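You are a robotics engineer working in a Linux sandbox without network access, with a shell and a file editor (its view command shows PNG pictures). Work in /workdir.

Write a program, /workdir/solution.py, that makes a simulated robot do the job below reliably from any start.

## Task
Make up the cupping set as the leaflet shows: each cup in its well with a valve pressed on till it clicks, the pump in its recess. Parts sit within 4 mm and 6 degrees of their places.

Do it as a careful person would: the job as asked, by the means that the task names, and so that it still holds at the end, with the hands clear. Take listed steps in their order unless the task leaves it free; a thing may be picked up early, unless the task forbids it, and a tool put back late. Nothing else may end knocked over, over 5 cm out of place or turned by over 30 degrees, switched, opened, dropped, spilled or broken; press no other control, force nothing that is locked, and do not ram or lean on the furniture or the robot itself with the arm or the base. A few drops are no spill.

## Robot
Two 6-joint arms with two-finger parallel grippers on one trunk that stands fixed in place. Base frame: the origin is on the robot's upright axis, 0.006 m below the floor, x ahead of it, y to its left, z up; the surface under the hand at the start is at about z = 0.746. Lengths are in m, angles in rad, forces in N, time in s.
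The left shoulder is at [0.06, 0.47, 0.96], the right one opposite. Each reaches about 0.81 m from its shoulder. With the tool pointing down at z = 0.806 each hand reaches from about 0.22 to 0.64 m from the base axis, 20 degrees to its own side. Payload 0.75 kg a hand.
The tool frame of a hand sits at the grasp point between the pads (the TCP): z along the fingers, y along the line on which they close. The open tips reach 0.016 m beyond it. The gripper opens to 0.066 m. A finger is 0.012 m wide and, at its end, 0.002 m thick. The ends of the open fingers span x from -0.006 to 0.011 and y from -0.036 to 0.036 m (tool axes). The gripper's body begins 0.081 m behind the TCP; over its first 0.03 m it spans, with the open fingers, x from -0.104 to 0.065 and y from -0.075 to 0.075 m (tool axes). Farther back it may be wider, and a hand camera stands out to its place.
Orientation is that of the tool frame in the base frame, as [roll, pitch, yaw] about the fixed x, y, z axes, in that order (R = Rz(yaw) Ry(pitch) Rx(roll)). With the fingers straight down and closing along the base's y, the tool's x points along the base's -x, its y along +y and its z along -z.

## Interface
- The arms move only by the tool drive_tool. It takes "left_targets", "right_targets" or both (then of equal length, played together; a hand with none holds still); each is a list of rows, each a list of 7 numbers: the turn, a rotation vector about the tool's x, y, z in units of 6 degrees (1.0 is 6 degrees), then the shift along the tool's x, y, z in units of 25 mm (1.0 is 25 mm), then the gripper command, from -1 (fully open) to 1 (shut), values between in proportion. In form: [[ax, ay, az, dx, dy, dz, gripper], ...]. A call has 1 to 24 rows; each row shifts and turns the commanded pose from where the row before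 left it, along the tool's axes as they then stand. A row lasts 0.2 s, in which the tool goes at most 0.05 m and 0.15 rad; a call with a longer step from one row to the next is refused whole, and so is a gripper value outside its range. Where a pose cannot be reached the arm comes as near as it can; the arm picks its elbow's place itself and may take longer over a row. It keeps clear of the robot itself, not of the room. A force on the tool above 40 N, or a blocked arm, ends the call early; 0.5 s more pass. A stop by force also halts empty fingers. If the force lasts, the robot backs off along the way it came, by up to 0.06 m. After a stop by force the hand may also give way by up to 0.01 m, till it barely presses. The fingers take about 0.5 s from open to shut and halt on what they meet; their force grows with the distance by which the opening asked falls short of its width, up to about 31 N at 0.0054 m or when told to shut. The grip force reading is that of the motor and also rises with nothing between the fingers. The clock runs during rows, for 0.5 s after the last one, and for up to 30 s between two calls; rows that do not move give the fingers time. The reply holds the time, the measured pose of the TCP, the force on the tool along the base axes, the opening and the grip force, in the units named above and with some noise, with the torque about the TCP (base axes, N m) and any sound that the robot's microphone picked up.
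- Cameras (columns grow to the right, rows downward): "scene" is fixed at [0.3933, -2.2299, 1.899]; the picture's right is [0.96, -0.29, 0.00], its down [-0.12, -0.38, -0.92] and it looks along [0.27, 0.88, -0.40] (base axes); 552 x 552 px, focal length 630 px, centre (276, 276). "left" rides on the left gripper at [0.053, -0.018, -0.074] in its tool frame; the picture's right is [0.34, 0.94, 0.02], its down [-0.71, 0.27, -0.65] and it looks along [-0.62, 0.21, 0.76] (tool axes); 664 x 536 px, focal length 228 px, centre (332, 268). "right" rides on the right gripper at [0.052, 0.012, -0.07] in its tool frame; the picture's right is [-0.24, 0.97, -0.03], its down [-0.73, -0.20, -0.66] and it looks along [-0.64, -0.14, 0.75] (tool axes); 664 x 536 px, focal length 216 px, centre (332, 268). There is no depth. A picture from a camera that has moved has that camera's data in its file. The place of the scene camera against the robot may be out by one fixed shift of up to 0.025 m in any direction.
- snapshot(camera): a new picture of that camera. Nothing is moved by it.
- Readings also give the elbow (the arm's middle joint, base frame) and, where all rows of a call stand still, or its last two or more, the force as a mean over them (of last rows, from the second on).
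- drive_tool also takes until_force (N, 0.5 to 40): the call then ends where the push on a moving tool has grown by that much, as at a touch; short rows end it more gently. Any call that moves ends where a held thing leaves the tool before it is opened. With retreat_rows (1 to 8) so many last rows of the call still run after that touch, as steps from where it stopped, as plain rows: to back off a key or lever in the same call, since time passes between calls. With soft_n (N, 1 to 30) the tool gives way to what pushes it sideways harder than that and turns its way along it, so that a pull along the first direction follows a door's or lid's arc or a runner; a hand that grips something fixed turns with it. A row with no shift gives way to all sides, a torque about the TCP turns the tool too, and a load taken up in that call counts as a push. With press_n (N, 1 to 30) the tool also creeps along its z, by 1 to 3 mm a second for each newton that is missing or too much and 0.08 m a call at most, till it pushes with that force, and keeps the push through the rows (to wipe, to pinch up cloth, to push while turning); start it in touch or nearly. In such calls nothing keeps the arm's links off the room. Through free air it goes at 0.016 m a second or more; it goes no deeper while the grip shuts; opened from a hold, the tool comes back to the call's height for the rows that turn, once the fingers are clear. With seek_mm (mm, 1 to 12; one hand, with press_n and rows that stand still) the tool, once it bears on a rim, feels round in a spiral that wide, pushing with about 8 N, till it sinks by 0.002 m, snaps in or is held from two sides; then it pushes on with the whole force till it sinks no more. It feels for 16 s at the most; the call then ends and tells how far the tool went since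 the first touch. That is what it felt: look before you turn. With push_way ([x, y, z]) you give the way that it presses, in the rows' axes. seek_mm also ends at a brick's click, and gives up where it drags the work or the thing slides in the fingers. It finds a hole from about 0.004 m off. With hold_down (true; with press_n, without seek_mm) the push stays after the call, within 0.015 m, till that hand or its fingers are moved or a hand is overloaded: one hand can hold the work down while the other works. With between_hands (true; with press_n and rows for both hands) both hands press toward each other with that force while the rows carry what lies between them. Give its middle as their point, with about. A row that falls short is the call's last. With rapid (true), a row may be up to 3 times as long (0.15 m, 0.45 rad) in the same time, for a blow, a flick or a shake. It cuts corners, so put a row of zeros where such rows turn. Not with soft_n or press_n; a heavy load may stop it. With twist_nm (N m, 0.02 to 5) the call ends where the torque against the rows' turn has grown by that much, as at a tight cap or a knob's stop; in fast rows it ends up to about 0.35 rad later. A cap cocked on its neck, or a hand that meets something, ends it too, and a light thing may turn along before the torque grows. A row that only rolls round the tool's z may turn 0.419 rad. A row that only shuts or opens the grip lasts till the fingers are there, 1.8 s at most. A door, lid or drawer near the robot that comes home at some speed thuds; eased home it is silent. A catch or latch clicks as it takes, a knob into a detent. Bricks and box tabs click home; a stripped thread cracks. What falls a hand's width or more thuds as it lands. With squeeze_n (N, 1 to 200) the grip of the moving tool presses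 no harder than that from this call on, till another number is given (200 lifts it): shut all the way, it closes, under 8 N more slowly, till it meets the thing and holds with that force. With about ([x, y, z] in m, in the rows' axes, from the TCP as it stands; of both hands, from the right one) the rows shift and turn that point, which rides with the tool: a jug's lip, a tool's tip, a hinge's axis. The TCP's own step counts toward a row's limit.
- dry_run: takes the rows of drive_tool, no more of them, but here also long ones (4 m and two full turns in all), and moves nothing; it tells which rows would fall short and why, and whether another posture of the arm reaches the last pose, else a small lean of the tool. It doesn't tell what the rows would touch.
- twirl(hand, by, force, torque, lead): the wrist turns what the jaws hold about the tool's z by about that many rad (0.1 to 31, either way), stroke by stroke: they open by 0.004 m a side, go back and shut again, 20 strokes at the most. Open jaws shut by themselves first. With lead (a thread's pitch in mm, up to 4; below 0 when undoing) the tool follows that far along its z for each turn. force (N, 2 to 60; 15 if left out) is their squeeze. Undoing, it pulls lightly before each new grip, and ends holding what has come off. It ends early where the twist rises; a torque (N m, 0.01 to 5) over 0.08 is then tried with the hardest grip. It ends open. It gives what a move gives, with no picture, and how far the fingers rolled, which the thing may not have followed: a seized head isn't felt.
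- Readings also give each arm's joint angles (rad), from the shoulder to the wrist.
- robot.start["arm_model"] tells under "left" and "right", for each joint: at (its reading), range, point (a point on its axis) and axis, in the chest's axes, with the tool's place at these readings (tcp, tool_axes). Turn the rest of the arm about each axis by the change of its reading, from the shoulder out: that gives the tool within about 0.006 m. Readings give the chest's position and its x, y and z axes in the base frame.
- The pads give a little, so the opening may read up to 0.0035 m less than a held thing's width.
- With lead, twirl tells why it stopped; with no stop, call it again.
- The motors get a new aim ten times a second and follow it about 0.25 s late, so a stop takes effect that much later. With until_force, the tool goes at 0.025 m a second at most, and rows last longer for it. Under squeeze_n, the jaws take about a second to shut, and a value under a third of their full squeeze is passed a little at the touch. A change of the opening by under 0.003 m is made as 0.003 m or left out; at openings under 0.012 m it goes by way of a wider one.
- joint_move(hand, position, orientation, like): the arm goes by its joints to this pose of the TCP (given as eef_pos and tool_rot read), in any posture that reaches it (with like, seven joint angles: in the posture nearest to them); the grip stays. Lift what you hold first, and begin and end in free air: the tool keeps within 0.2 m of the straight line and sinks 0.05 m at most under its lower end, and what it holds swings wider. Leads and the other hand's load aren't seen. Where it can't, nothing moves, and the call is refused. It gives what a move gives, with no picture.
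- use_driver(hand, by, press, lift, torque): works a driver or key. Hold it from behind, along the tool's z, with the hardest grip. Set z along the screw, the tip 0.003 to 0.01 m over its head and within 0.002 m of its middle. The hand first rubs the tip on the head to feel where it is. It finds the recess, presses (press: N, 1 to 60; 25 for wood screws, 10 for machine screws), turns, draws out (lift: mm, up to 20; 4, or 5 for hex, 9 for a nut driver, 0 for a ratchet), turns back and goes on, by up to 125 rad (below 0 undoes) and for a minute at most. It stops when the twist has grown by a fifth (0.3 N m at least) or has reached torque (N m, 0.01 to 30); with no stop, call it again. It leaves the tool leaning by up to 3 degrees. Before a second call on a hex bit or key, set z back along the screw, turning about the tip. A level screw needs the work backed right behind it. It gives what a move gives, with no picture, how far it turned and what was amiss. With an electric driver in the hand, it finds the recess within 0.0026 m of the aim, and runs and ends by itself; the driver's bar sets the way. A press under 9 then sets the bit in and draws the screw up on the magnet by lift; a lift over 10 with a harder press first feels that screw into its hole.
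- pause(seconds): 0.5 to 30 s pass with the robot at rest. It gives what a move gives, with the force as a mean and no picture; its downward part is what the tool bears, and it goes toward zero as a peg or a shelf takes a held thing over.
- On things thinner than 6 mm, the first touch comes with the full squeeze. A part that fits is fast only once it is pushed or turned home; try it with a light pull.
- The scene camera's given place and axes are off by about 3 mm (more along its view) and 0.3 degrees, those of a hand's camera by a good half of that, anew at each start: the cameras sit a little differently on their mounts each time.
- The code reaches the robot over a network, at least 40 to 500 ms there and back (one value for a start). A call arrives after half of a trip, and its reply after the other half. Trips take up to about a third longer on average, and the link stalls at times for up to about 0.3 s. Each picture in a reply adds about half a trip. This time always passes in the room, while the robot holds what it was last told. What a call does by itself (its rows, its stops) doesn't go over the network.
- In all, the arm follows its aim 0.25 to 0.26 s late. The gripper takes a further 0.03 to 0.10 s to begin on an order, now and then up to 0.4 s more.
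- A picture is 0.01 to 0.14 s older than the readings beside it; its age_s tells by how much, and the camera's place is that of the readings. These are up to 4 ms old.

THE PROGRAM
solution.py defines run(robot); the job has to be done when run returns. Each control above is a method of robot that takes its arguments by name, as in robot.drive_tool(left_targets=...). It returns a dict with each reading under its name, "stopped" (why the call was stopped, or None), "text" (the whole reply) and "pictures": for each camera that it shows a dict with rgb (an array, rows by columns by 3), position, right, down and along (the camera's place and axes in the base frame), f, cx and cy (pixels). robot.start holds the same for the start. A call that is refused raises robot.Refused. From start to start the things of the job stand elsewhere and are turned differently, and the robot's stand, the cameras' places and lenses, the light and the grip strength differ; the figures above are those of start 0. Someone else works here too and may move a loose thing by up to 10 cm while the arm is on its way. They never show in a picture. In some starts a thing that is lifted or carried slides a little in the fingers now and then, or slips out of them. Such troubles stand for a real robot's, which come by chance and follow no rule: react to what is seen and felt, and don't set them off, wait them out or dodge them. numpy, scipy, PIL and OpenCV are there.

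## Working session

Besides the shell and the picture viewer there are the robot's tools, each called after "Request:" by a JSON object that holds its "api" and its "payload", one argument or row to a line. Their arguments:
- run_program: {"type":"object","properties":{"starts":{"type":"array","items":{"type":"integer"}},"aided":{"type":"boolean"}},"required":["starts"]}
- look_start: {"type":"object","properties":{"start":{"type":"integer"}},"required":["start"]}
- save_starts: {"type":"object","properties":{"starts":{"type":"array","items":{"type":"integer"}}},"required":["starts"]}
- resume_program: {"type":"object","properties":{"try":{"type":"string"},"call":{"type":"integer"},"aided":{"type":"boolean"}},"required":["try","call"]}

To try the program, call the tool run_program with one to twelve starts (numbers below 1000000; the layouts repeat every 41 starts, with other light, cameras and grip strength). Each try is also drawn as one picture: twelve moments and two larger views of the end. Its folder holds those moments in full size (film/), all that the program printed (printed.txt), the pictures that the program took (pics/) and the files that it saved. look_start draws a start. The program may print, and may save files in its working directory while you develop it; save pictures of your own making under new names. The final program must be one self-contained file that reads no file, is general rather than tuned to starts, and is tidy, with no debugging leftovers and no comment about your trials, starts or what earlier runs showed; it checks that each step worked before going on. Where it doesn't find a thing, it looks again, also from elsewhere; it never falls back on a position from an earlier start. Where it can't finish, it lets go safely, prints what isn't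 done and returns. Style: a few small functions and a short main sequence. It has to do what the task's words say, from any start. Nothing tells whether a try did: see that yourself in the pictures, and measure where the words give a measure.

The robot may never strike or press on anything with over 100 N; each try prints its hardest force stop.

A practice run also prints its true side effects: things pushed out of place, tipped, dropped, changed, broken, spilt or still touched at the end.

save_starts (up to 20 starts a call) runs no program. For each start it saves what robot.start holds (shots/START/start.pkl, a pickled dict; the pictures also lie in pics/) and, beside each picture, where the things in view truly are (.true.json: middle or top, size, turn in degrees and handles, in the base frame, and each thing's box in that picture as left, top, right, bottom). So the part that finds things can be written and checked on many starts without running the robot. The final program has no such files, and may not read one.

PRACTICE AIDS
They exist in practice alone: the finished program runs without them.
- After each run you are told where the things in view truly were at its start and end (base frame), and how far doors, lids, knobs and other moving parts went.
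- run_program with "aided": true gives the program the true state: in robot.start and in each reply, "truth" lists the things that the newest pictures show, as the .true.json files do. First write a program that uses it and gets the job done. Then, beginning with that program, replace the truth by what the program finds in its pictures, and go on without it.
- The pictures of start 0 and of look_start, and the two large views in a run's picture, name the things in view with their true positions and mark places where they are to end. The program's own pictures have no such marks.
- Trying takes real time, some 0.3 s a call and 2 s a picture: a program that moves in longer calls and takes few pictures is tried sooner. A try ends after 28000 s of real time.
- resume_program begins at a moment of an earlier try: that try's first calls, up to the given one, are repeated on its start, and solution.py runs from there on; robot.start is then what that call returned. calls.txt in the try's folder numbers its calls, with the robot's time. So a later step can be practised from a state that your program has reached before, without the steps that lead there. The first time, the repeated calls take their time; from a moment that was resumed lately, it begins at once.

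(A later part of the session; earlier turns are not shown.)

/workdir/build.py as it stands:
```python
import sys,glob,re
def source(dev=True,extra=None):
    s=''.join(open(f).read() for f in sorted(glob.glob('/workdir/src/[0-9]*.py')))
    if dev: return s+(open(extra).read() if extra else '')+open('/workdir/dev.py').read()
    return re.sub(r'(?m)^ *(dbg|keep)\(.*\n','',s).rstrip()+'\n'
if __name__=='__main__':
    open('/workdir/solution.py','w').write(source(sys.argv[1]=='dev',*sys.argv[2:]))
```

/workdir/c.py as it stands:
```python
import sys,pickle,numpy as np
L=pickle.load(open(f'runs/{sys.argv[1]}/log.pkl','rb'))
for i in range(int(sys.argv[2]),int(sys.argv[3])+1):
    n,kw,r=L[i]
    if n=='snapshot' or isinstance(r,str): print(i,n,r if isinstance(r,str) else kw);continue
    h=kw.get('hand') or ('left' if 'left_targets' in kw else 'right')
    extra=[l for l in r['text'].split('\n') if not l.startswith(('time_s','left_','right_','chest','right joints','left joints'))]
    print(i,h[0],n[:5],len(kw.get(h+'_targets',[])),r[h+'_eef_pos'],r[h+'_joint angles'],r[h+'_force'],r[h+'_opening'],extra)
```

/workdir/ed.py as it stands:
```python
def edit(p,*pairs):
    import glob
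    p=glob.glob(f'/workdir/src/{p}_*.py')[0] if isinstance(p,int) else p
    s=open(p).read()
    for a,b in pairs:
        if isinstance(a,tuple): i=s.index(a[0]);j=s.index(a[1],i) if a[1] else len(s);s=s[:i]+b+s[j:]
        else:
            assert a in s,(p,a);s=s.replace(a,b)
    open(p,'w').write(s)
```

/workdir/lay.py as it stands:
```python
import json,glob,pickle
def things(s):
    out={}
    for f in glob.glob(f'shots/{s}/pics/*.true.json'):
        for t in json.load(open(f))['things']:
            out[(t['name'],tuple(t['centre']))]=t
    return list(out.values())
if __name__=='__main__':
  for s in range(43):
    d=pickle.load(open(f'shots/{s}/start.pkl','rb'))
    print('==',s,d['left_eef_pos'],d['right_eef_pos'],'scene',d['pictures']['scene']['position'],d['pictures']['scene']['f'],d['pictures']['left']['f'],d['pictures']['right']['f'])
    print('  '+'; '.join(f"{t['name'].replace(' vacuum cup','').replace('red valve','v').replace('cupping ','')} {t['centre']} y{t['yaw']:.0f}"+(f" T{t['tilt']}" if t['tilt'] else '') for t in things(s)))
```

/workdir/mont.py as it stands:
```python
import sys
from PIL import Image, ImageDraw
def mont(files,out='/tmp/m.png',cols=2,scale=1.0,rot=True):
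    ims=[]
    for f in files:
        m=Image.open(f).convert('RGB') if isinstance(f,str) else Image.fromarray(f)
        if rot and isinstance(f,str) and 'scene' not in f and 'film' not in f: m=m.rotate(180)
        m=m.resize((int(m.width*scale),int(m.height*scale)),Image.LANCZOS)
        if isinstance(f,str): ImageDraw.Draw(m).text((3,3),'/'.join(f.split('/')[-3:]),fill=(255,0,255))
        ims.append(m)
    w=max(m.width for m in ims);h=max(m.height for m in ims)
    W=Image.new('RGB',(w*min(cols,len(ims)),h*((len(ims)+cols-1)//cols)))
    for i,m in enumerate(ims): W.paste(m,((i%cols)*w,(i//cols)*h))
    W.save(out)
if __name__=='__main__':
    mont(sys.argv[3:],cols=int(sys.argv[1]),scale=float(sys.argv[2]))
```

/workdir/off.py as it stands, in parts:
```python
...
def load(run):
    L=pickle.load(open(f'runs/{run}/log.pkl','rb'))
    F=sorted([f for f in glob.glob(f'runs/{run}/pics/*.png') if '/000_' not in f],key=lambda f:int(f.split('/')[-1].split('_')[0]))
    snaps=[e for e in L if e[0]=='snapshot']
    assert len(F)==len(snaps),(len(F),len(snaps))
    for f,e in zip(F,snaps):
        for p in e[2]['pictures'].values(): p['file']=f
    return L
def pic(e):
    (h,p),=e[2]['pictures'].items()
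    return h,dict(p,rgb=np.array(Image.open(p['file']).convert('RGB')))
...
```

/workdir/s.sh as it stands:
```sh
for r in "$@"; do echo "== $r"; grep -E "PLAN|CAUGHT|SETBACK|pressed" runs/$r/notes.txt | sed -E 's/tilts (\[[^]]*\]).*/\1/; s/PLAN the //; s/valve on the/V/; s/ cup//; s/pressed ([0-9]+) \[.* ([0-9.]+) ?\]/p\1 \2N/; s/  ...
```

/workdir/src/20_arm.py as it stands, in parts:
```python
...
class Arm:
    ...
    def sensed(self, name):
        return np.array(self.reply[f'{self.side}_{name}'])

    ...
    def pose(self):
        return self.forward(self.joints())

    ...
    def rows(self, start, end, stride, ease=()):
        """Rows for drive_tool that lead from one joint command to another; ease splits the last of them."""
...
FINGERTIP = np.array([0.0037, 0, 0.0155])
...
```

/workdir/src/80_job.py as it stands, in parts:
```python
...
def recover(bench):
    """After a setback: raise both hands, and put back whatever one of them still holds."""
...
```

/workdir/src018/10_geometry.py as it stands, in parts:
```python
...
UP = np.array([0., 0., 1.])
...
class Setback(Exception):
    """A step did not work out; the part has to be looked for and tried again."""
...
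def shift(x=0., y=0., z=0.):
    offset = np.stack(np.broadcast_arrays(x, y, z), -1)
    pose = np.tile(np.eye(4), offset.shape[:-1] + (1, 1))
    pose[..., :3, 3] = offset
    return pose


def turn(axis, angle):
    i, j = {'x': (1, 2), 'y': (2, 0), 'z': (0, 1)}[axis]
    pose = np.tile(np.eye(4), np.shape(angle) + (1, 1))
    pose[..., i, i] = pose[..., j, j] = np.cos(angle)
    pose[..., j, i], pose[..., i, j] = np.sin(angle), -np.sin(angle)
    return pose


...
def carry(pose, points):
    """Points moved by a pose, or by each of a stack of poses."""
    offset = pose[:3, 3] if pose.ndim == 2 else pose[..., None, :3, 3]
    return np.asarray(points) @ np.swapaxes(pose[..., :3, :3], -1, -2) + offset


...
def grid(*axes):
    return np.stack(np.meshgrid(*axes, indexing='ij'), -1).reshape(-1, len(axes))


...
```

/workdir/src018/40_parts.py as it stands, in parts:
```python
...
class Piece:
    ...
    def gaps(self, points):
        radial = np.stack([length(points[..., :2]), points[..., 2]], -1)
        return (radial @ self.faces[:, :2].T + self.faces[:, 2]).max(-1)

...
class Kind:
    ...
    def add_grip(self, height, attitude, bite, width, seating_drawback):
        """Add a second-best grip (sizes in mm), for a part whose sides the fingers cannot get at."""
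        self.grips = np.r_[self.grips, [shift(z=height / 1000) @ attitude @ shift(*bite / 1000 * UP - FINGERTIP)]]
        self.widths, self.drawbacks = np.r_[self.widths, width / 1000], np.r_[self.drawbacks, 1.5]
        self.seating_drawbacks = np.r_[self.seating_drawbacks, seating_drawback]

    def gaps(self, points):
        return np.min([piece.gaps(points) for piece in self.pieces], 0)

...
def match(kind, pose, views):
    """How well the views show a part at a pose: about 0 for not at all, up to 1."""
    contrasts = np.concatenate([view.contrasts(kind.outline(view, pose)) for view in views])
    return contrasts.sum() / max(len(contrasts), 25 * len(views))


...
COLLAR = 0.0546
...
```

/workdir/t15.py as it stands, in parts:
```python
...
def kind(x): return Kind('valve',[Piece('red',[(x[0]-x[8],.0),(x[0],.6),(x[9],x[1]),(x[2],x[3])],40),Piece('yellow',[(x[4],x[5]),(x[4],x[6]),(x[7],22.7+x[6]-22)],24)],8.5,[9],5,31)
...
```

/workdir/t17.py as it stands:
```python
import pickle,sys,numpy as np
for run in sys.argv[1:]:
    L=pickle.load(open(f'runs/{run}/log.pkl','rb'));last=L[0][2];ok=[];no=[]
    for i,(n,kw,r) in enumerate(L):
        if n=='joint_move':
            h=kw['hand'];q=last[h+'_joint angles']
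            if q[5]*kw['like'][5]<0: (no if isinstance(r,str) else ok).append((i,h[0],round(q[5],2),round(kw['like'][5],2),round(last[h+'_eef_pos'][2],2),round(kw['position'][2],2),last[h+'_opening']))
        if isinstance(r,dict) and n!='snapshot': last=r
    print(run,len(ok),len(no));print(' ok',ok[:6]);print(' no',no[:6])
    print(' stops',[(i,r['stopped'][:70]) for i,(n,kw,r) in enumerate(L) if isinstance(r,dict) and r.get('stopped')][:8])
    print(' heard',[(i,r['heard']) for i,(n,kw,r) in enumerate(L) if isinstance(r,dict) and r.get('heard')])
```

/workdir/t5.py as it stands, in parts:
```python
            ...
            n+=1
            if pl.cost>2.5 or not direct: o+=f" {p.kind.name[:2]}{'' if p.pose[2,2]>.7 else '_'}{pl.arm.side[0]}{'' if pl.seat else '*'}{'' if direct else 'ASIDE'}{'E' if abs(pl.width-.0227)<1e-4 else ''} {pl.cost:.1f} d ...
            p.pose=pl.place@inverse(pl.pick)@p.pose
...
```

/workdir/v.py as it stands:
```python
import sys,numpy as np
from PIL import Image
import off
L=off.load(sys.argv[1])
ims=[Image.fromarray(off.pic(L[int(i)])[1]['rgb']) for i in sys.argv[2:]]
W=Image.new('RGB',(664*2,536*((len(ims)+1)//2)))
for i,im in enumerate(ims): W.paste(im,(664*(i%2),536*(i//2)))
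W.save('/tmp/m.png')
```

```bash
cd /workdir && python3 v.py 018_start64 596 598 600 615; python3 c.py 018_start64 600 606 | cut -c1-150; python3 c.py 018_start64 615 622 | cut -c1-150
```

```text
600 snapshot {'camera': 'right'}
601 r drive 5 [0.392, -0.0907, 0.7846] [0.737, 0.801, 0.0, 1.295, 0.321, 1.148, -0.808] [0.5, 0.9, 1.2] 0.0375 []
602 r drive 7 [0.3922, -0.0908, 0.7739] [0.737, 0.82, 0.0, 1.3, 0.328, 1.121, -0.833] [-3.8, -7.4, 15.2] 0.0315 []
603 r drive 5 [0.3938, -0.0908, 0.7734] [0.733, 0.82, 0.0, 1.3, 0.332, 1.117, -0.836] [-8.2, -15.6, 23.9] 0.0323 []
604 r drive 5 [0.3942, -0.0907, 0.7733] [0.733, 0.822, 0.0, 1.3, 0.332, 1.115, -0.84] [-8.4, -18.8, 29.6] 0.0325 []
605 r drive 5 [0.3949, -0.0907, 0.7724] [0.733, 0.826, 0.0, 1.297, 0.33, 1.114, -0.84] [1.8, 1.9, 0.0] 0.0305 ['stops so far: 1, the hardest at 40 N',
606 l joint 0 [0.3471, 0.466, 1.0622] [0.023, -0.309, 0.0, 1.89, -0.012, 1.454, -0.04] [1.2, 0.1, 1.5] 0.0658 ['stops so far: 1, the hardest at 40 N']
615 snapshot {'camera': 'right'}
616 r drive 5 [0.3885, -0.0929, 0.7813] [0.698, 0.733, 0.0, 1.473, 0.496, 0.956, -1.019] [1.0, 0.3, 1.3] 0.0365 ['stops so far: 1, the hardest at 40 N
617 r drive 5 [0.3887, -0.0924, 0.7821] [0.696, 0.733, 0.0, 1.47, 0.501, 0.96, -1.019] [0.6, 1.1, -1.4] 0.0307 ['stops so far: 1, the hardest at 40 N'
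618 r drive 6 [0.3908, -0.0894, 0.7723] [0.696, 0.756, 0.0, 1.468, 0.52, 0.929, -1.054] [-6.2, -9.7, 16.3] 0.0318 ['stops so far: 1, the hardest at 40
619 r drive 5 [0.3911, -0.0893, 0.7722] [0.695, 0.757, 0.0, 1.464, 0.524, 0.932, -1.063] [-5.7, -12.9, 22.3] 0.032 ['stops so far: 1, the hardest at 4
620 r drive 5 [0.391, -0.0895, 0.7719] [0.693, 0.757, 0.0, 1.468, 0.532, 0.932, -1.052] [-4.8, -11.5, 28.2] 0.0323 ['stops so far: 1, the hardest at 4
621 r drive 5 [0.3911, -0.0896, 0.7719] [0.693, 0.759, 0.0, 1.468, 0.532, 0.932, -1.047] [-4.4, -11.1, 30.9] 0.0323 ['stops so far: 1, the hardest at 
622 r drive 3 [0.3811, -0.0887, 0.764] [0.703, 0.773, 0.0, 1.475, 0.539, 0.941, -1.044] [-3.4, 0.3, 3.7] 0.0275 ['stops so far: 2, the hardest at 54 NTraceback (most recent call last):
  File "/workdir/v.py", line 5, in <module>
    ims=[Image.fromarray(off.pic(L[int(i)])[1]['rgb']) for i in sys.argv[2:]]
                         ~~~~~~~^^^^^^^^^^^
  File "/workdir/off.py", line 16, in pic
    (h,p),=e[2]['pictures'].items()
    ^^^^^^
ValueError: not enough values to unpack (expected 1, got 0)
```

View /tmp/m.png

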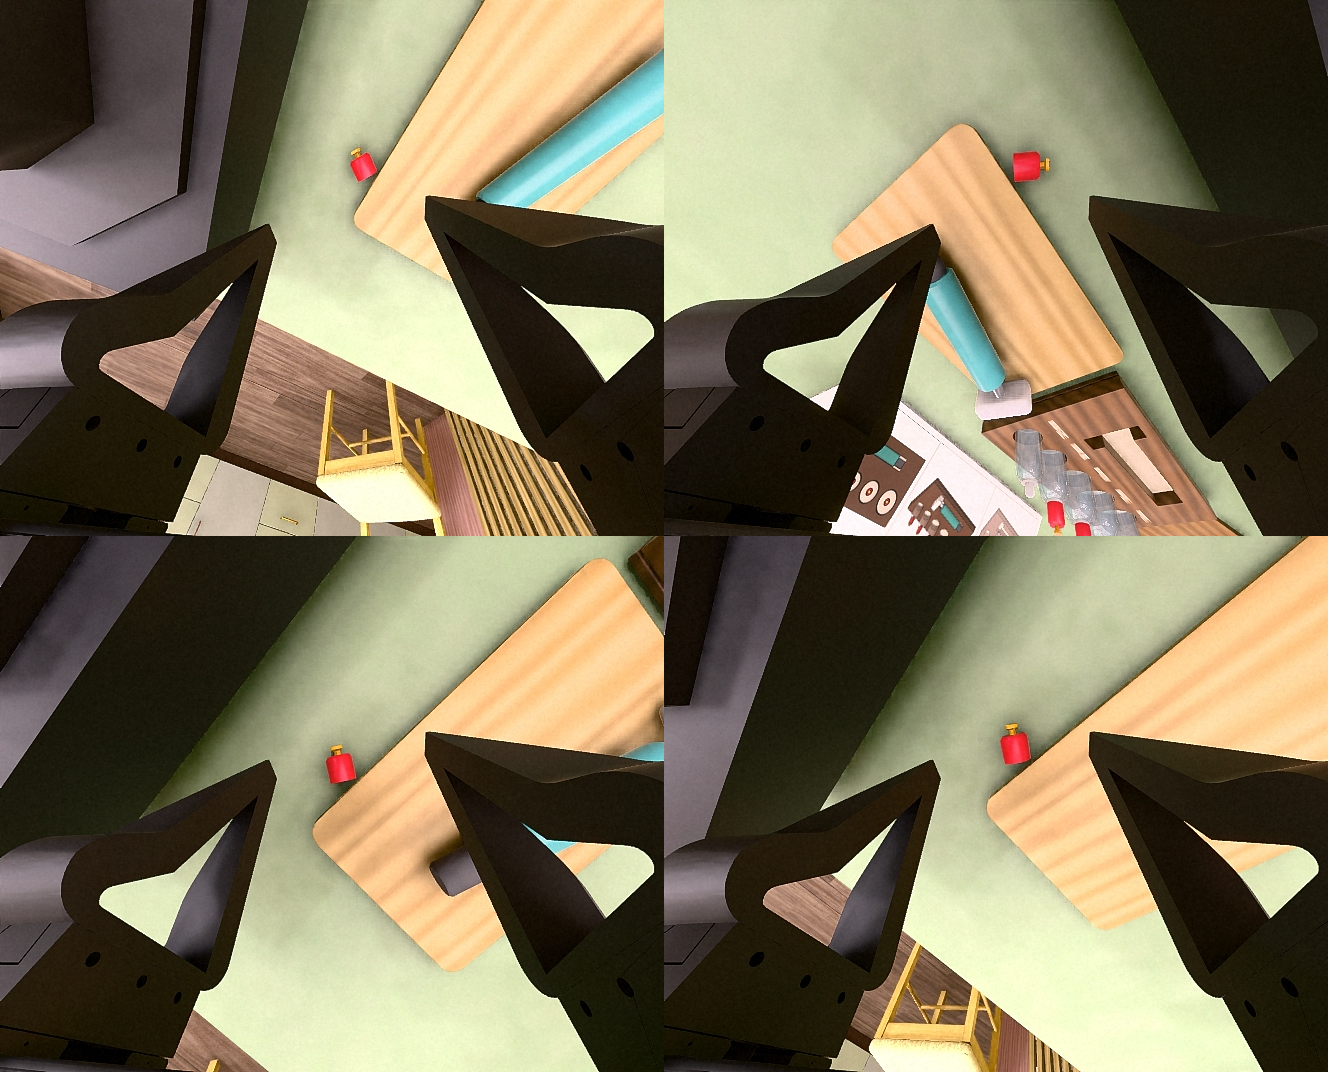

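```bash
cd /workdir && cat > v.py <<'E'
import sys,numpy as np
from PIL import Image
import off
L=off.load(sys.argv[1]);S=[i for i,e in enumerate(L) if e[0]=='snapshot']
I=[min(S,key=lambda s:abs(s-int(i))) for i in sys.argv[2:]];print(I)
ims=[Image.fromarray(off.pic(L[i])[1]['rgb']) for i in I]
W=Image.new('RGB',(664*2,536*((len(ims)+1)//2)))
for i,im in enumerate(ims): W.paste(im,(664*(i%2),536*(i//2)))
W.save('/tmp/m.png')
E
python3 v.py 018_start64 595 598 600 615
```

```text
[595, 598, 600, 615]
```

View /tmp/m.png

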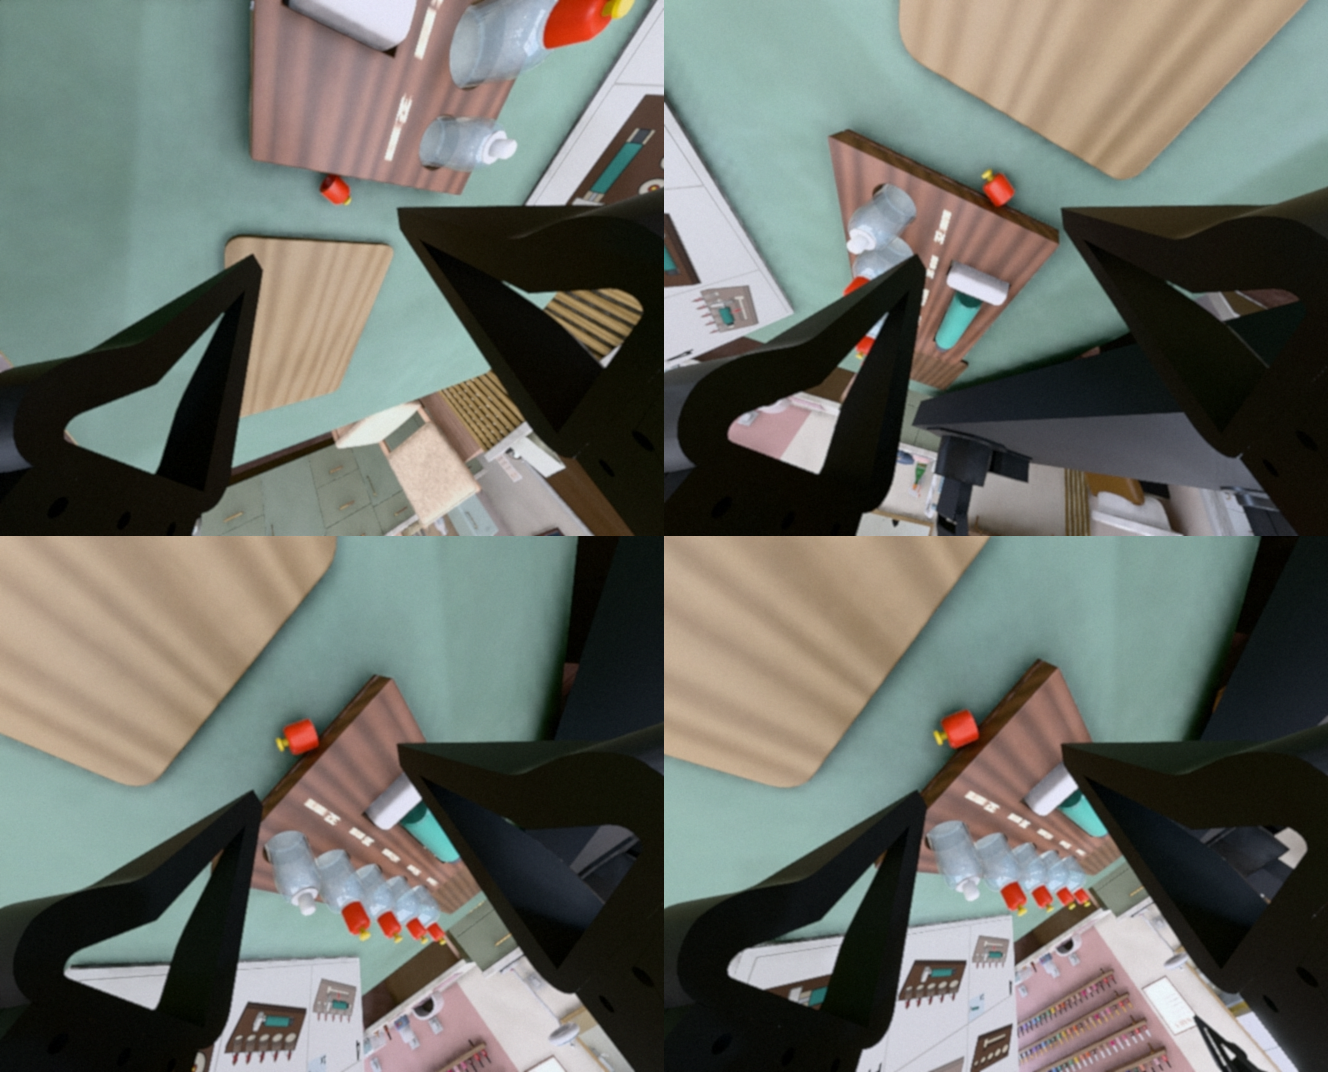

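```bash
cd /workdir && grep -h "^\[[0-9]*\] cup " runs/01[5-8]_*/notes.txt | sed -E 's/.*cup \[([^]]*)\].*/\1/; s/[(),]//g' | awk '{m=($1>$2)?$1:$2; print m}' | sort -n | awk '{a[NR]=$1} END{print NR, a[1],a[2],a[3],a[5],a[10],a[int(NR/2)]}'
cat > e_.py <<'E'
from ed import edit
edit(40,
(("    def add_grip(","    def gaps(self, points):\n        return np.min"),'''    def add_grip(self, height, attitude, bite, width, drawback=1.5):
        """Add a makeshift grip (sizes in mm), only good for moving a part to where its sides can be got at."""
        self.grips = np.r_[self.grips, [shift(z=height / 1000) @ attitude @ shift(*bite / 1000 * UP - FINGERTIP)]]
        self.widths, self.drawbacks = np.r_[self.widths, width / 1000], np.r_[self.drawbacks, drawback]
        self.seating_drawbacks = np.r_[self.seating_drawbacks, np.inf]

'''),
("3, 9, np.inf)","3, 9)"),
("1 if skew else 5, 23, np.inf)    # by both ends\n","""1 if skew else 5, 23)    # by both ends
    for heading, lean in np.radians(grid([-150, -120, -60, -30, 30, 60, 120, 150], [-20, 20])):
        valve.add_grip(9, turn('x', np.pi / 2) @ turn('z', heading) @ turn('y', lean), 5, 23, 2)    # by two corners
"""),
("1.5, 17, np.inf)","1.5, 17)"))
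edit(80,
("""    if not -0.0045 < arm.sensed('opening') - plan.width < 0.002:
""","""    if not min(plan.width, 2 * part.kind.radius) - 0.0045 < arm.sensed('opening') < plan.width + 0.002:
"""),
("float(arm.sensed('opening')), tool\n","float(arm.sensed('opening')), shift(z=0.001) @ arm.pose()\n"),
("""        goal = shift(*carry(cup.pose, COLLAR * UP))
""","""        if match(cup.kind, cup.pose, views) < 0.3:
            cup.seat = None
            raise Setback(f'{seat.under.name} has left its well')
        goal = shift(*carry(cup.pose, COLLAR * UP))
"""))
E
python3 e_.py && python3 build.py dev && sed -i "s/{'E' if abs(pl.width-.0227)<1e-4 else ''}/{'g%d'%np.abs(np.array([[g[2,2],g[2,1],g[2,3]] for g in p.kind.grips])-(inverse(p.pose)@pl.pick)[2,[2,1,3]]).sum(1).argmin()}/; s/if pl.cost>2.5 or not direct/if pl.cost>2.2 or not direct/" t5.py && (python3 t5.py 23 24 5 > /tmp/a.txt & python3 t5.py 10 13 37 > /tmp/b.txt; wait; cat /tmp/a.txt /tmp/b.txt)
```

```text
323 0.44 0.46 0.47 0.51 0.54 0.77
23 24 12 moves/11  sllg18 2.9 d0.14 | va_rg33 2.3 d0.33 | va_r*g59 4.7 d0.50
24 40 16 moves/11  va_r*g38 3.2 d0.18
5 54 17 moves/11  va_r*g12 3.1 d0.24 | pu_r*ASIDEg151 0.9 d0.37 va_r*g51 4.1 d0.41
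10 36 17 moves/10  va_r*g48 3.3 d0.36 | pu_r*ASIDEg151 1.4 d0.49 va_r*g49 4.6 d0.53
13 23 15 moves/11  va_r*g52 4.2 d0.64
37 55 16 moves/11  va_r*g51 4.2 d0.53 | pu_r*ASIDEg151 0.9 d0.42 va_r*g51 5.3 d0.31
```

```bash
cd /workdir && grep -h "^\[[0-9]*\] cup " runs/01[5-8]_*/notes.txt | sed -E 's/.*cup \[([^]]*)\].*/\1/; s/[(),]//g' | awk '{print ($1+$2)/2, $1, $2}' | sort -n | head -4
cat > e_.py <<'E'
from ed import edit
edit(80,
("if match(cup.kind, cup.pose, views) < 0.3:","if max(match(cup.kind, cup.pose, [view]) for view in views) < 0.3:"),
("    except Setback as setback:\n","    except TROUBLES as setback:\n"),
("""        with contextlib.suppress(Setback):
            recover(bench)""","""        with contextlib.suppress(*TROUBLES):
            recover(bench)"""),
("""    except Setback:
        plan.part.failures += 1""","""    except TROUBLES:
        plan.part.failures += 1"""))
edit(10,('''    """An arm could not follow its rows."""

''','''    """An arm could not follow its rows."""


TROUBLES = Setback, ValueError, IndexError, cv2.error    # the last three come of fits that have nothing to go by

'''))
E
python3 e_.py && python3 build.py dev && rm -rf src019 && cp -r src src019
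```

```text
0.385 0.44 0.33
0.45 0.44 0.46
0.46 0.3 0.62
0.465 0.46 0.47
```

Request:
{"api": "run_program", "payload": {
  "starts": [105,65,8,17,22,25,31,35,4,6,7,9],
  "aided": true
}}

```text
start 105: the program ran to its end; ended at 1671 s after 729 calls; force stops 0; side effects: none; picture: runs/019_start105/film.png
truly, at the start (base frame, m): cupping holder middle [0.371, 0.081, 0.759], turned -77.0 degrees; broad vacuum cup middle [0.319, 0.396, 0.789], turned 124.0 degrees; large vacuum cup middle [0.231, 0.356, 0.789], turned -76.0 degrees; medium vacuum cup middle [0.283, 0.468, 0.789], turned 57.0 degrees; small vacuum cup middle [0.251, 0.274, 0.789], turned -76.0 degrees; slim vacuum cup middle [0.192, 0.433, 0.789], turned -167.0 degrees; hand pump middle [0.511, -0.362, 0.772], turned 83.0 degrees; red valve middle [0.393, -0.308, 0.766], turned -20.0 degrees; red valve middle [0.389, -0.09, 0.757], turned 73.0 degrees; red valve middle [0.339, -0.301, 0.757], turned -151.0 degrees; red valve middle [0.35, -0.363, 0.757], turned 126.0 degrees; red valve middle [0.47, -0.209, 0.766], turned -35.0 degrees; cupping set leaflet middle [0.68, 0.178, 0.881], turned -77.0 degrees; valve board middle [0.422, -0.247, 0.753], turned -78.0 degrees; vacuum cup board middle [0.275, 0.365, 0.753], turned -76.0 degrees
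truly, at the end (base frame, m): cupping holder middle [0.371, 0.081, 0.759], turned -77.0 degrees; broad vacuum cup middle [0.385, 0.201, 0.788], turned 100.0 degrees; large vacuum cup middle [0.399, 0.133, 0.788], turned -87.0 degrees; medium vacuum cup middle [0.415, 0.074, 0.788], turned 12.0 degrees; small vacuum cup middle [0.428, 0.016, 0.788], turned 8.0 degrees; slim vacuum cup middle [0.439, -0.034, 0.788], turned 18.0 degrees; hand pump middle [0.328, 0.068, 0.771], turned -77.0 degrees; red valve middle [0.439, -0.034, 0.822], turned -139.0 degrees; red valve middle [0.399, 0.133, 0.822], turned -17.0 degrees; red valve middle [0.385, 0.201, 0.822], turned -87.0 degrees; red valve middle [0.415, 0.074, 0.822], turned -173.0 degrees; red valve middle [0.428, 0.016, 0.822], turned -101.0 degrees; vacuum cup board middle [0.275, 0.365, 0.753], turned -76.0 degrees; valve board middle [0.42, -0.246, 0.753], turned -78.0 degrees
Setback: the left arm fell short of its aim.
Setback: the medium cup is not where it was expected.
Setback: the valve is not where it was expected.
The set is made up.
cpu 198 calls 730

start 65: the simulator could not run this start; take another

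start 8: the program ran to its end; ended at 1159 s after 539 calls; force stops 0; side effects: none; picture: runs/019_start8/film.png
truly, at the start (base frame, m): cupping holder middle [0.406, -0.156, 0.753], turned -99.0 degrees; broad vacuum cup middle [0.463, 0.127, 0.783], turned -90.0 degrees; large vacuum cup middle [0.389, 0.159, 0.783], turned -94.0 degrees; medium vacuum cup middle [0.453, 0.221, 0.783], turned 117.0 degrees; small vacuum cup middle [0.382, 0.075, 0.783], turned -94.0 degrees; slim vacuum cup middle [0.369, 0.248, 0.783], turned 94.0 degrees; hand pump middle [0.38, -0.474, 0.766], turned 85.0 degrees; red valve middle [0.307, -0.36, 0.762], turned 80.0 degrees; red valve middle [0.299, -0.407, 0.762], turned 80.0 degrees; red valve middle [0.265, -0.493, 0.759], turned -82.0 degrees; red valve middle [0.369, -0.601, 0.753], turned -124.0 degrees; red valve middle [0.272, -0.596, 0.751], turned -106.0 degrees; valve board middle [0.337, -0.463, 0.747], turned -100.0 degrees; vacuum cup board middle [0.433, 0.153, 0.747], turned -94.0 degrees; cupping set leaflet middle [0.689, -0.241, 0.875], turned -104.0 degrees
truly, at the end (base frame, m): cupping holder middle [0.406, -0.156, 0.753], turned -99.0 degrees; broad vacuum cup middle [0.464, -0.048, 0.782], turned 8.0 degrees; large vacuum cup middle [0.451, -0.118, 0.782], turned -51.0 degrees; medium vacuum cup middle [0.443, -0.18, 0.782], turned 55.0 degrees; small vacuum cup middle [0.435, -0.236, 0.782], turned -135.0 degrees; slim vacuum cup middle [0.428, -0.288, 0.782], turned 30.0 degrees; hand pump middle [0.363, -0.151, 0.765], turned -99.0 degrees; red valve middle [0.464, -0.048, 0.816], turned 2.0 degrees; red valve middle [0.451, -0.118, 0.816], turned 105.0 degrees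; red valve middle [0.435, -0.236, 0.816], turned -132.0 degrees; red valve middle [0.428, -0.288, 0.816], turned -141.0 degrees; red valve middle [0.443, -0.18, 0.816], turned -94.0 degrees; valve board middle [0.337, -0.463, 0.747], turned -100.0 degrees
Setback: the large cup is not where it was expected.
The set is made up.
cpu 136 calls 540

start 17: the simulator could not run this start; take another

start 22: the program ran to its end; ended at 1070 s after 527 calls; force stops 0; side effects: none; picture: runs/019_start22/film.png
truly, at the start (base frame, m): cupping holder middle [0.388, -0.009, 0.744], turned -94.0 degrees; broad vacuum cup middle [0.445, 0.278, 0.774], turned -12.0 degrees; large vacuum cup middle [0.335, 0.303, 0.774], turned -93.0 degrees; medium vacuum cup middle [0.457, 0.382, 0.774], turned -32.0 degrees; small vacuum cup middle [0.331, 0.219, 0.774], turned -93.0 degrees; slim vacuum cup middle [0.319, 0.392, 0.774], turned -148.0 degrees; hand pump middle [0.399, -0.307, 0.757], turned -93.0 degrees; red valve middle [0.35, -0.436, 0.75], turned 88.0 degrees; red valve middle [0.288, -0.303, 0.753], turned 90.0 degrees; red valve middle [0.274, -0.337, 0.753], turned -45.0 degrees; red valve middle [0.275, -0.396, 0.75], turned 30.0 degrees; red valve middle [0.312, -0.42, 0.75], turned -115.0 degrees; valve board middle [0.336, -0.351, 0.737], turned -90.0 degrees; cupping set leaflet middle [0.641, -0.081, 0.865], turned -93.0 degrees; vacuum cup board middle [0.38, 0.299, 0.737], turned -93.0 degrees
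truly, at the end (base frame, m): cupping holder middle [0.388, -0.009, 0.744], turned -94.0 degrees; broad vacuum cup middle [0.436, 0.102, 0.773], turned -28.0 degrees; large vacuum cup middle [0.43, 0.033, 0.773], turned -110.0 degrees; medium vacuum cup middle [0.426, -0.031, 0.773], turned -72.0 degrees; small vacuum cup middle [0.423, -0.088, 0.773], turned 84.0 degrees; slim vacuum cup middle [0.419, -0.14, 0.773], turned 108.0 degrees; hand pump middle [0.344, -0.008, 0.756], turned -95.0 degrees; red valve middle [0.423, -0.088, 0.807], turned -129.0 degrees; red valve middle [0.426, -0.031, 0.807], turned 164.0 degrees; red valve middle [0.43, 0.033, 0.807], turned 136.0 degrees; red valve middle [0.436, 0.102, 0.807], turned 153.0 degrees; red valve middle [0.419, -0.14, 0.807], turned 179.0 degrees; valve board middle [0.336, -0.351, 0.737], turned -90.0 degrees; vacuum cup board middle [0.38, 0.299, 0.737], turned -93.0 degrees
The set is made up.
cpu 156 calls 528

start 25: the simulator could not run this start; take another

start 31: the program ran to its end; ended at 1567 s after 644 calls; force stops 0; side effects: none; picture: runs/019_start31/film.png
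truly, at the start (base frame, m): cupping holder middle [0.456, 0.021, 0.756], turned -84.0 degrees; broad vacuum cup middle [0.427, 0.319, 0.786], turned -124.0 degrees; large vacuum cup middle [0.351, 0.341, 0.786], turned -81.0 degrees; medium vacuum cup middle [0.426, 0.441, 0.786], turned -136.0 degrees; small vacuum cup middle [0.433, 0.237, 0.786], turned 21.0 degrees; slim vacuum cup middle [0.318, 0.394, 0.786], turned -155.0 degrees; hand pump middle [0.518, -0.347, 0.769], turned -162.0 degrees; red valve middle [0.413, -0.204, 0.765], turned 96.0 degrees; red valve middle [0.411, -0.348, 0.762], turned 87.0 degrees; red valve middle [0.473, -0.189, 0.762], turned -134.0 degrees; red valve middle [0.426, -0.31, 0.762], turned -92.0 degrees; vacuum cup board middle [0.396, 0.346, 0.749], turned -81.0 degrees; valve board middle [0.471, -0.294, 0.749], turned -84.0 degrees; cupping set leaflet middle [0.711, 0.068, 0.878], turned -86.0 degrees
truly, at the end (base frame, m): cupping holder middle [0.456, 0.021, 0.756], turned -84.0 degrees; broad vacuum cup middle [0.484, 0.14, 0.785], turned -139.0 degrees; large vacuum cup middle [0.49, 0.07, 0.785], turned -146.0 degrees; medium vacuum cup middle [0.496, 0.007, 0.785], turned -39.0 degrees; small vacuum cup middle [0.504, -0.051, 0.785], turned -165.0 degrees; slim vacuum cup middle [0.511, -0.099, 0.785], turned 141.0 degrees; hand pump middle [0.413, 0.014, 0.768], turned -84.0 degrees; red valve middle [0.496, 0.007, 0.819], turned 125.0 degrees; red valve middle [0.484, 0.14, 0.819], turned -137.0 degrees; red valve middle [0.49, 0.07, 0.819], turned 122.0 degrees; red valve middle [0.511, -0.099, 0.819], turned -129.0 degrees; red valve middle [0.504, -0.051, 0.819], turned 175.0 degrees; vacuum cup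 board middle [0.396, 0.346, 0.749], turned -81.0 degrees; valve board middle [0.466, -0.295, 0.749], turned -85.0 degrees
Setback: the large cup is not where it was expected.
The set is made up.
cpu 172 calls 645

start 35: the program ran to its end; ended at 1565 s after 742 calls; force stops 0; side effects: none; picture: runs/019_start35/film.png
truly, at the start (base frame, m): cupping holder middle [0.57, -0.071, 0.751], turned -103.0 degrees; broad vacuum cup middle [0.68, 0.191, 0.781], turned 117.0 degrees; large vacuum cup middle [0.582, 0.256, 0.781], turned -95.0 degrees; medium vacuum cup middle [0.66, 0.298, 0.781], turned 52.0 degrees; small vacuum cup middle [0.562, 0.395, 0.772], turned -14.0 degrees; slim vacuum cup middle [0.601, 0.326, 0.781], turned 134.0 degrees; hand pump middle [0.523, -0.506, 0.764], turned 72.0 degrees; red valve middle [0.497, -0.335, 0.757], turned -48.0 degrees; red valve middle [0.352, -0.409, 0.748], turned 126.0 degrees; red valve middle [0.427, -0.453, 0.757], turned -38.0 degrees; red valve middle [0.339, -0.381, 0.748], turned 162.0 degrees; red valve middle [0.386, -0.491, 0.748], turned -88.0 degrees; valve board middle [0.479, -0.369, 0.745], turned -102.0 degrees; vacuum cup board middle [0.627, 0.25, 0.745], turned -95.0 degrees
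truly, at the end (base frame, m): cupping holder middle [0.57, -0.072, 0.751], turned -102.0 degrees; broad vacuum cup middle [0.633, 0.032, 0.78], turned 74.0 degrees; large vacuum cup middle [0.618, -0.034, 0.78], turned -143.0 degrees; medium vacuum cup middle [0.606, -0.098, 0.78], turned 6.0 degrees; small vacuum cup middle [0.594, -0.153, 0.78], turned -74.0 degrees; slim vacuum cup middle [0.582, -0.204, 0.78], turned 62.0 degrees; hand pump middle [0.527, -0.064, 0.763], turned -103.0 degrees; red valve middle [0.594, -0.153, 0.814], turned -161.0 degrees; red valve middle [0.606, -0.098, 0.814], turned 36.0 degrees; red valve middle [0.633, 0.032, 0.814], turned 131.0 degrees; red valve middle [0.618, -0.034, 0.814], turned -161.0 degrees; red valve middle [0.582, -0.204, 0.814], turned 106.0 degrees; valve board middle [0.479, -0.369, 0.745], turned -102.0 degrees
Setback: the pump is not in place.
Setback: the pump is not in place.
The set is made up.
cpu 213 calls 743

start 4: the program ran to its end; ended at 1465 s after 609 calls; force stops 0; side effects: none; picture: runs/019_start4/film.png
truly, at the start (base frame, m): cupping holder middle [0.488, -0.021, 0.758], turned -100.0 degrees; broad vacuum cup middle [0.562, 0.279, 0.788], turned -83.0 degrees; large vacuum cup middle [0.478, 0.303, 0.788], turned -100.0 degrees; medium vacuum cup middle [0.574, 0.358, 0.788], turned 113.0 degrees; small vacuum cup middle [0.62, 0.379, 0.788], turned -149.0 degrees; slim vacuum cup middle [0.51, 0.354, 0.788], turned 23.0 degrees; hand pump middle [0.475, -0.296, 0.771], turned 79.0 degrees; red valve middle [0.424, -0.212, 0.765], turned 138.0 degrees; red valve middle [0.403, -0.476, 0.756], turned -9.0 degrees; red valve middle [0.416, -0.287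, 0.765], turned 80.0 degrees; red valve middle [0.325, -0.39, 0.765], turned 62.0 degrees; red valve middle [0.449, -0.479, 0.758], turned -98.0 degrees; vacuum cup board middle [0.522, 0.293, 0.752], turned -100.0 degrees; valve board middle [0.406, -0.327, 0.752], turned -97.0 degrees; cupping set leaflet middle [0.776, -0.102, 0.88], turned -109.0 degrees
truly, at the end (base frame, m): cupping holder middle [0.488, -0.021, 0.758], turned -100.0 degrees; broad vacuum cup middle [0.548, 0.086, 0.787], turned -101.0 degrees; large vacuum cup middle [0.535, 0.019, 0.787], turned 88.0 degrees; medium vacuum cup middle [0.525, -0.045, 0.787], turned 54.0 degrees; small vacuum cup middle [0.516, -0.102, 0.787], turned 147.0 degrees; slim vacuum cup middle [0.507, -0.153, 0.787], turned -40.0 degrees; hand pump middle [0.445, -0.014, 0.77], turned -100.0 degrees; red valve middle [0.516, -0.102, 0.822], turned -137.0 degrees; red valve middle [0.507, -0.153, 0.822], turned -106.0 degrees; red valve middle [0.525, -0.045, 0.822], turned -130.0 degrees; red valve middle [0.548, 0.086, 0.822], turned 154.0 degrees; red valve middle [0.535, 0.019, 0.822], turned -53.0 degrees; valve board middle [0.406, -0.327, 0.752], turned -97.0 degrees; vacuum cup board middle [0.522, 0.293, 0.752], turned -100.0 degrees
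The set is made up.
cpu 183 calls 610

start 6: the simulator could not run this start; take another

start 7: the simulator could not run this start; take another

start 9: the program ran to its end; ended at 1307 s after 584 calls; force stops 1, the hardest at 53 N; side effects: none; picture: runs/019_start9/film.png
truly, at the start (base frame, m): cupping holder middle [0.412, -0.049, 0.746], turned -84.0 degrees; broad vacuum cup middle [0.377, 0.248, 0.776], turned 14.0 degrees; large vacuum cup middle [0.304, 0.263, 0.776], turned -83.0 degrees; medium vacuum cup middle [0.389, 0.336, 0.776], turned -139.0 degrees; small vacuum cup middle [0.427, 0.168, 0.776], turned 115.0 degrees; slim vacuum cup middle [0.269, 0.352, 0.776], turned -132.0 degrees; hand pump middle [0.438, -0.352, 0.759], turned 94.0 degrees; red valve middle [0.417, -0.241, 0.752], turned 125.0 degrees; red valve middle [0.384, -0.453, 0.752], turned 170.0 degrees; red valve middle [0.391, -0.363, 0.755], turned -62.0 degrees; red valve middle [0.401, -0.395, 0.755], turned 106.0 degrees; red valve middle [0.454, -0.521, 0.743], turned 46.0 degrees; vacuum cup board middle [0.349, 0.267, 0.739], turned -83.0 degrees; valve board middle [0.422, -0.359, 0.739], turned -83.0 degrees; cupping set leaflet middle [0.701, -0.148, 0.868], turned -72.0 degrees
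truly, at the end (base frame, m): cupping holder middle [0.412, -0.049, 0.746], turned -84.0 degrees; broad vacuum cup middle [0.441, 0.069, 0.775], turned 1.0 degrees; large vacuum cup middle [0.446, 0.002, 0.775], turned -100.0 degrees; medium vacuum cup middle [0.454, -0.063, 0.775], turned -39.0 degrees; small vacuum cup middle [0.46, -0.12, 0.775], turned 51.0 degrees; slim vacuum cup middle [0.465, -0.171, 0.775], turned 141.0 degrees; hand pump middle [0.368, -0.056, 0.758], turned -84.0 degrees; red valve middle [0.46, -0.12, 0.809], turned -126.0 degrees; red valve middle [0.465, -0.171, 0.809], turned 157.0 degrees; red valve middle [0.446, 0.002, 0.809], turned 11.0 degrees; red valve middle [0.454, -0.063, 0.809], turned 142.0 degrees; red valve middle [0.441, 0.069, 0.809], turned -87.0 degrees; valve board middle [0.422, -0.359, 0.739], turned -83.0 degrees; vacuum cup board middle [0.349, 0.266, 0.739], turned -83.0 degrees
Setback: stopped in row 6 (left hand): the held thing left the tool; the commanded pose is now the measured one.
The set is made up.
cpu 143 calls 585
```

```bash
cd /workdir && ls -d runs/019_* && for s in 65 17 25 6 7; do ls runs/019_start$s 2>&1 | tr '\n' ' '; echo; done; df -h /workdir | tail -1; free -m | head -2; du -sh runs; cmp <(python3 -c "import build;print(build.source(True),end='')") solution.py && echo same
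```

```text
runs/019_start105
runs/019_start17
runs/019_start22
runs/019_start25
runs/019_start31
runs/019_start35
runs/019_start4
runs/019_start6
runs/019_start65
runs/019_start7
runs/019_start8
runs/019_start9
pics printed.txt solution.py 
pics printed.txt solution.py 
pics printed.txt solution.py 
pics printed.txt solution.py 
pics printed.txt solution.py 
/dev/vda        252G  7.0G   75G   9% /
               total        used        free      shared  buff/cache   available
Mem:            3984         301        3757          13         100        3683
4.8G	runs
same
```

```bash
cd /workdir && bash s.sh 019_start105 019_start35 019_start9 019_start31 019_start8 | cut -c1-1800; for s in 105 8 31 9 35; do python3 t17.py 019_start$s | grep -v snap | cut -c1-200; done
```

```text
== 019_start105
[54] slim 3.59 left relay [-45, -45];[84] slim 0.28 right [21, 21];[116] small 0.22 left [7, 7];[150] medium 0.24 left [-14, -14];[174] CAUGHT;[178] SETBACK the left arm fell short of its aim;[197] SETBACK the medium is not where it was expected;[209] large 0.29 left [-21, -21];[244] broad 0.08 left [0, 0];[276] medium 0.43 left [0, 0];[313] V slim 1.33 right relay [1, 1];[335] V slim 1.22 right [-20, 70];[364] p3 10.5N True;[377] V small 1.33 right relay [1, 1];[398] V small 2.26 right relay [1, 1];[418] V small 1.68 right [-20, 70];[442] CAUGHT;[448] CAUGHT;[464] p7 21.3N True;[477] V medium 1.53 right relay [1, 1];[496] V medium 1.14 right [-20, 70];[530] p6 21.5N True;[545] V large 4.09 right relay [0, 0];[565] SETBACK the valve is not where it was expected;[579] V large 4.52 right relay [-20, -20];[601] V large 1.45 left [-20, 70];[632] p8 16.9N True;[646] V broad 1.16 left [-20, 70];[677] p3 14.6N True;[689] pump 1.09 right [-7, -6];

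== 019_start35
[52] broad 1.28 left [42, 42];[84] large 0.75 left relay [0, 0];[104] large 0.26 right [42, 42];[124] CAUGHT;[129] CAUGHT;[147] medium 0.5 left relay [21, 21];[166] medium 0.0 right [28, 28];[200] small 0.5 left relay [14, 14];[220] small 0.0 right [21, 21];[243] CAUGHT;[261] slim 0.5 left relay [21, 21];[283] slim 0.0 right [21, 21];[318] V broad 1.96 right relay [-1, -1];[339] V broad 1.49 left [-20, 70];[366] p4 13.7N True;[378] V large 1.84 right relay [1, 1];[394] V large 1.35 right [-20, 70];[426] p8 22.N True;[439] V medium 1.21 right relay [1, 1];[457] V medium 1.15 right [-20, 70];[483] p5 13.1N True;[496] V small 1.14 right [-20, 70];[529] p6 18.2N True;[542] V slim 2.74 right relay [-22, -22];[562] V slim 1.35 right [-20, 70];[582] CAUGHT;[588] CAUGHT;[593] CAUGHT;[613] p8 20.2N True;[626] pump 1.23 right [13, 13];[658] SETBACK the pump is not in place;[666] pump 2.37 right [10, 13];[692] SETBACK the pump is not in place;[700] pump 1.94 right [-3, -6];[723] CAUGHT;

== 019_start9
[46] large 0.24 left [7, 7];[52] SETBACK stopped in row 6 (left hand): the held thing left the tool; the commanded pose is now the measured one;[56] SETBACK in recover;[69] large 0.24 left [7, 7];[102] medium 0.45 left [28, 28];[139] broad 0.04 left [7, 7];[169] small 0.54 left relay [-7, -7];[191] small 0.04 right [14, 14];[221] slim 0.54 left relay [-21, -21];[243] slim 0.04 right [14, 14];[277] V large 0.29 right [14, 14];[300] CAUGHT;[315] p6 17.8N True;[329] V medium 0.04 right [7, 7];[354] p3 17.2N True;[368] V broad 0.9 right relay [-1, -1];[390] V broad 1.14 left [-20, 70];[419] p4 15.2N True;[431] V small 0.72 right [-27, 63];[452] CAUGHT;[466] p5 12.5N True;[479] V slim 1.03 right relay [-8, -8];[500] V slim 1.04 right [-20, 70];[532] p6 17.N True;[547] pump 0.41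 right [-3, -1];

== 019_start31
[47] medium 0.34 left [21, 21];[83] small 0.95 left [35, 35];[120] large 0.04 left [7, 7];[123] SETBACK the large is not where it was expected;[136] large 0.18 left [14, 14];[174] slim 0.62 left relay [-21, -21];[195] slim 0.0 right [28, 28];[229] broad 0.01 left [14, 14];[260] V medium 0.54 right [21, 21];[290] p8 20.5N True;[304] V small 1.18 right relay [1, 1];[324] V small 1.62 right [-20, 70];[351] p3 11.6N True;[365] V large 1.07 right relay [6, 6];[386] V large 1.59 left [-20, 70];[414] p6 15.8N True;[426] V slim 0.92 right relay [1, 1];[447] V slim 1.53 right [-20, 70];[478] p6 20.8N True;[490] pump 0.96 right relay [20, 20];[514] V broad 1.42 right relay [1, 1];[536] V broad 1.98 right relay [1, 1];[559] V broad 2.48 left [-20, 70];[590] p6 21.4N True;[602] pump 0.41 left [1, 1];[620] CAUGHT;[625] CAUGHT;

== 019_start8
[46] broad 0.37 left [28, 28];[78] SETBACK the large is not where it was expected;[94] large 0.79 right [35, 35];[128] medium 0.5 left relay [-14, -14];[150] medium 0.0 right [21, 21];[185] small 0.24 right [21, 21];[218] slim 0.51 left relay [-21, -21];[239] slim 0.01 right [14, 14];[272] V broad 0.26 right [7, 7];[296] p2 11.2N True;[309] V large 0.14 right [-7, -7];[328] CAUGHT;[340] p3 13.3N True;[354] V medium 0.54 right [-27, 63];[380] p4 11.9N True;[393] V small 0.9 right [-20, 70];[421] p4 12.N True;[436] V slim 1.6 right relay [-34, 1];[460] V slim 1.17 right [-34, 56];[491] p6 18.3N True;[504] pump 0.38 right [-2, -1];

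019_start105 0 0
 ok []
 no []
 stops []
019_start8 0 0
 ok []
 no []
 stops []
019_start31 0 0
 ok []
 no []
 stops []
019_start9 0 0
 ok []
 no []
 stops [(52, 'stopped in row 6 (left hand): the held thing left the tool; the comman'), (56, 'stopped in row 5 (left hand): the force on the tool passed its limit a')]
019_start35 0 0
 ok []
 no []
 stops []
```

```bash
cd /workdir && for s in 65 17 25 6 7; do echo "$s: $(ls runs/019_start$s/pics | grep -c png) pics; printed: $(cat runs/019_start$s/printed.txt | head -c 400)"; stat -c '%y' runs/019_start$s/solution.py runs/019_start$s/printed.txt runs/019_start$s/pics | cut -c12-19 | tr '\n' ' '; echo; done; for s in 105 8 22 31 35 4 9; do echo "$s: $(ls runs/019_start$s/pics | grep -c png) pics $(stat -c '%y' runs/019_start$s/solution.py runs/019_start$s/printed.txt | cut -c12-19 | tr '\n' ' ')"; done
```

```text
65: 126 pics; printed: Setback: the broad cup is not where it was expected.
06:25:01 06:27:16 06:43:41 
17: 143 pics; printed: 
06:25:24 06:25:24 06:43:53 
25: 132 pics; printed: 
06:25:01 06:25:02 06:43:38 
6: 133 pics; printed: 
06:25:01 06:25:01 06:42:49 
7: 141 pics; printed: 
06:25:36 06:25:37 06:43:37 
105: 187 pics 06:25:51 07:04:35 
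8: 157 pics 06:25:01 06:54:40 
22: 151 pics 06:25:51 06:55:14 
31: 172 pics 06:25:18 07:01:02 
35: 204 pics 06:25:29 07:03:07 
4: 176 pics 06:25:23 06:59:59 
9: 163 pics 06:25:51 06:58:20 
```

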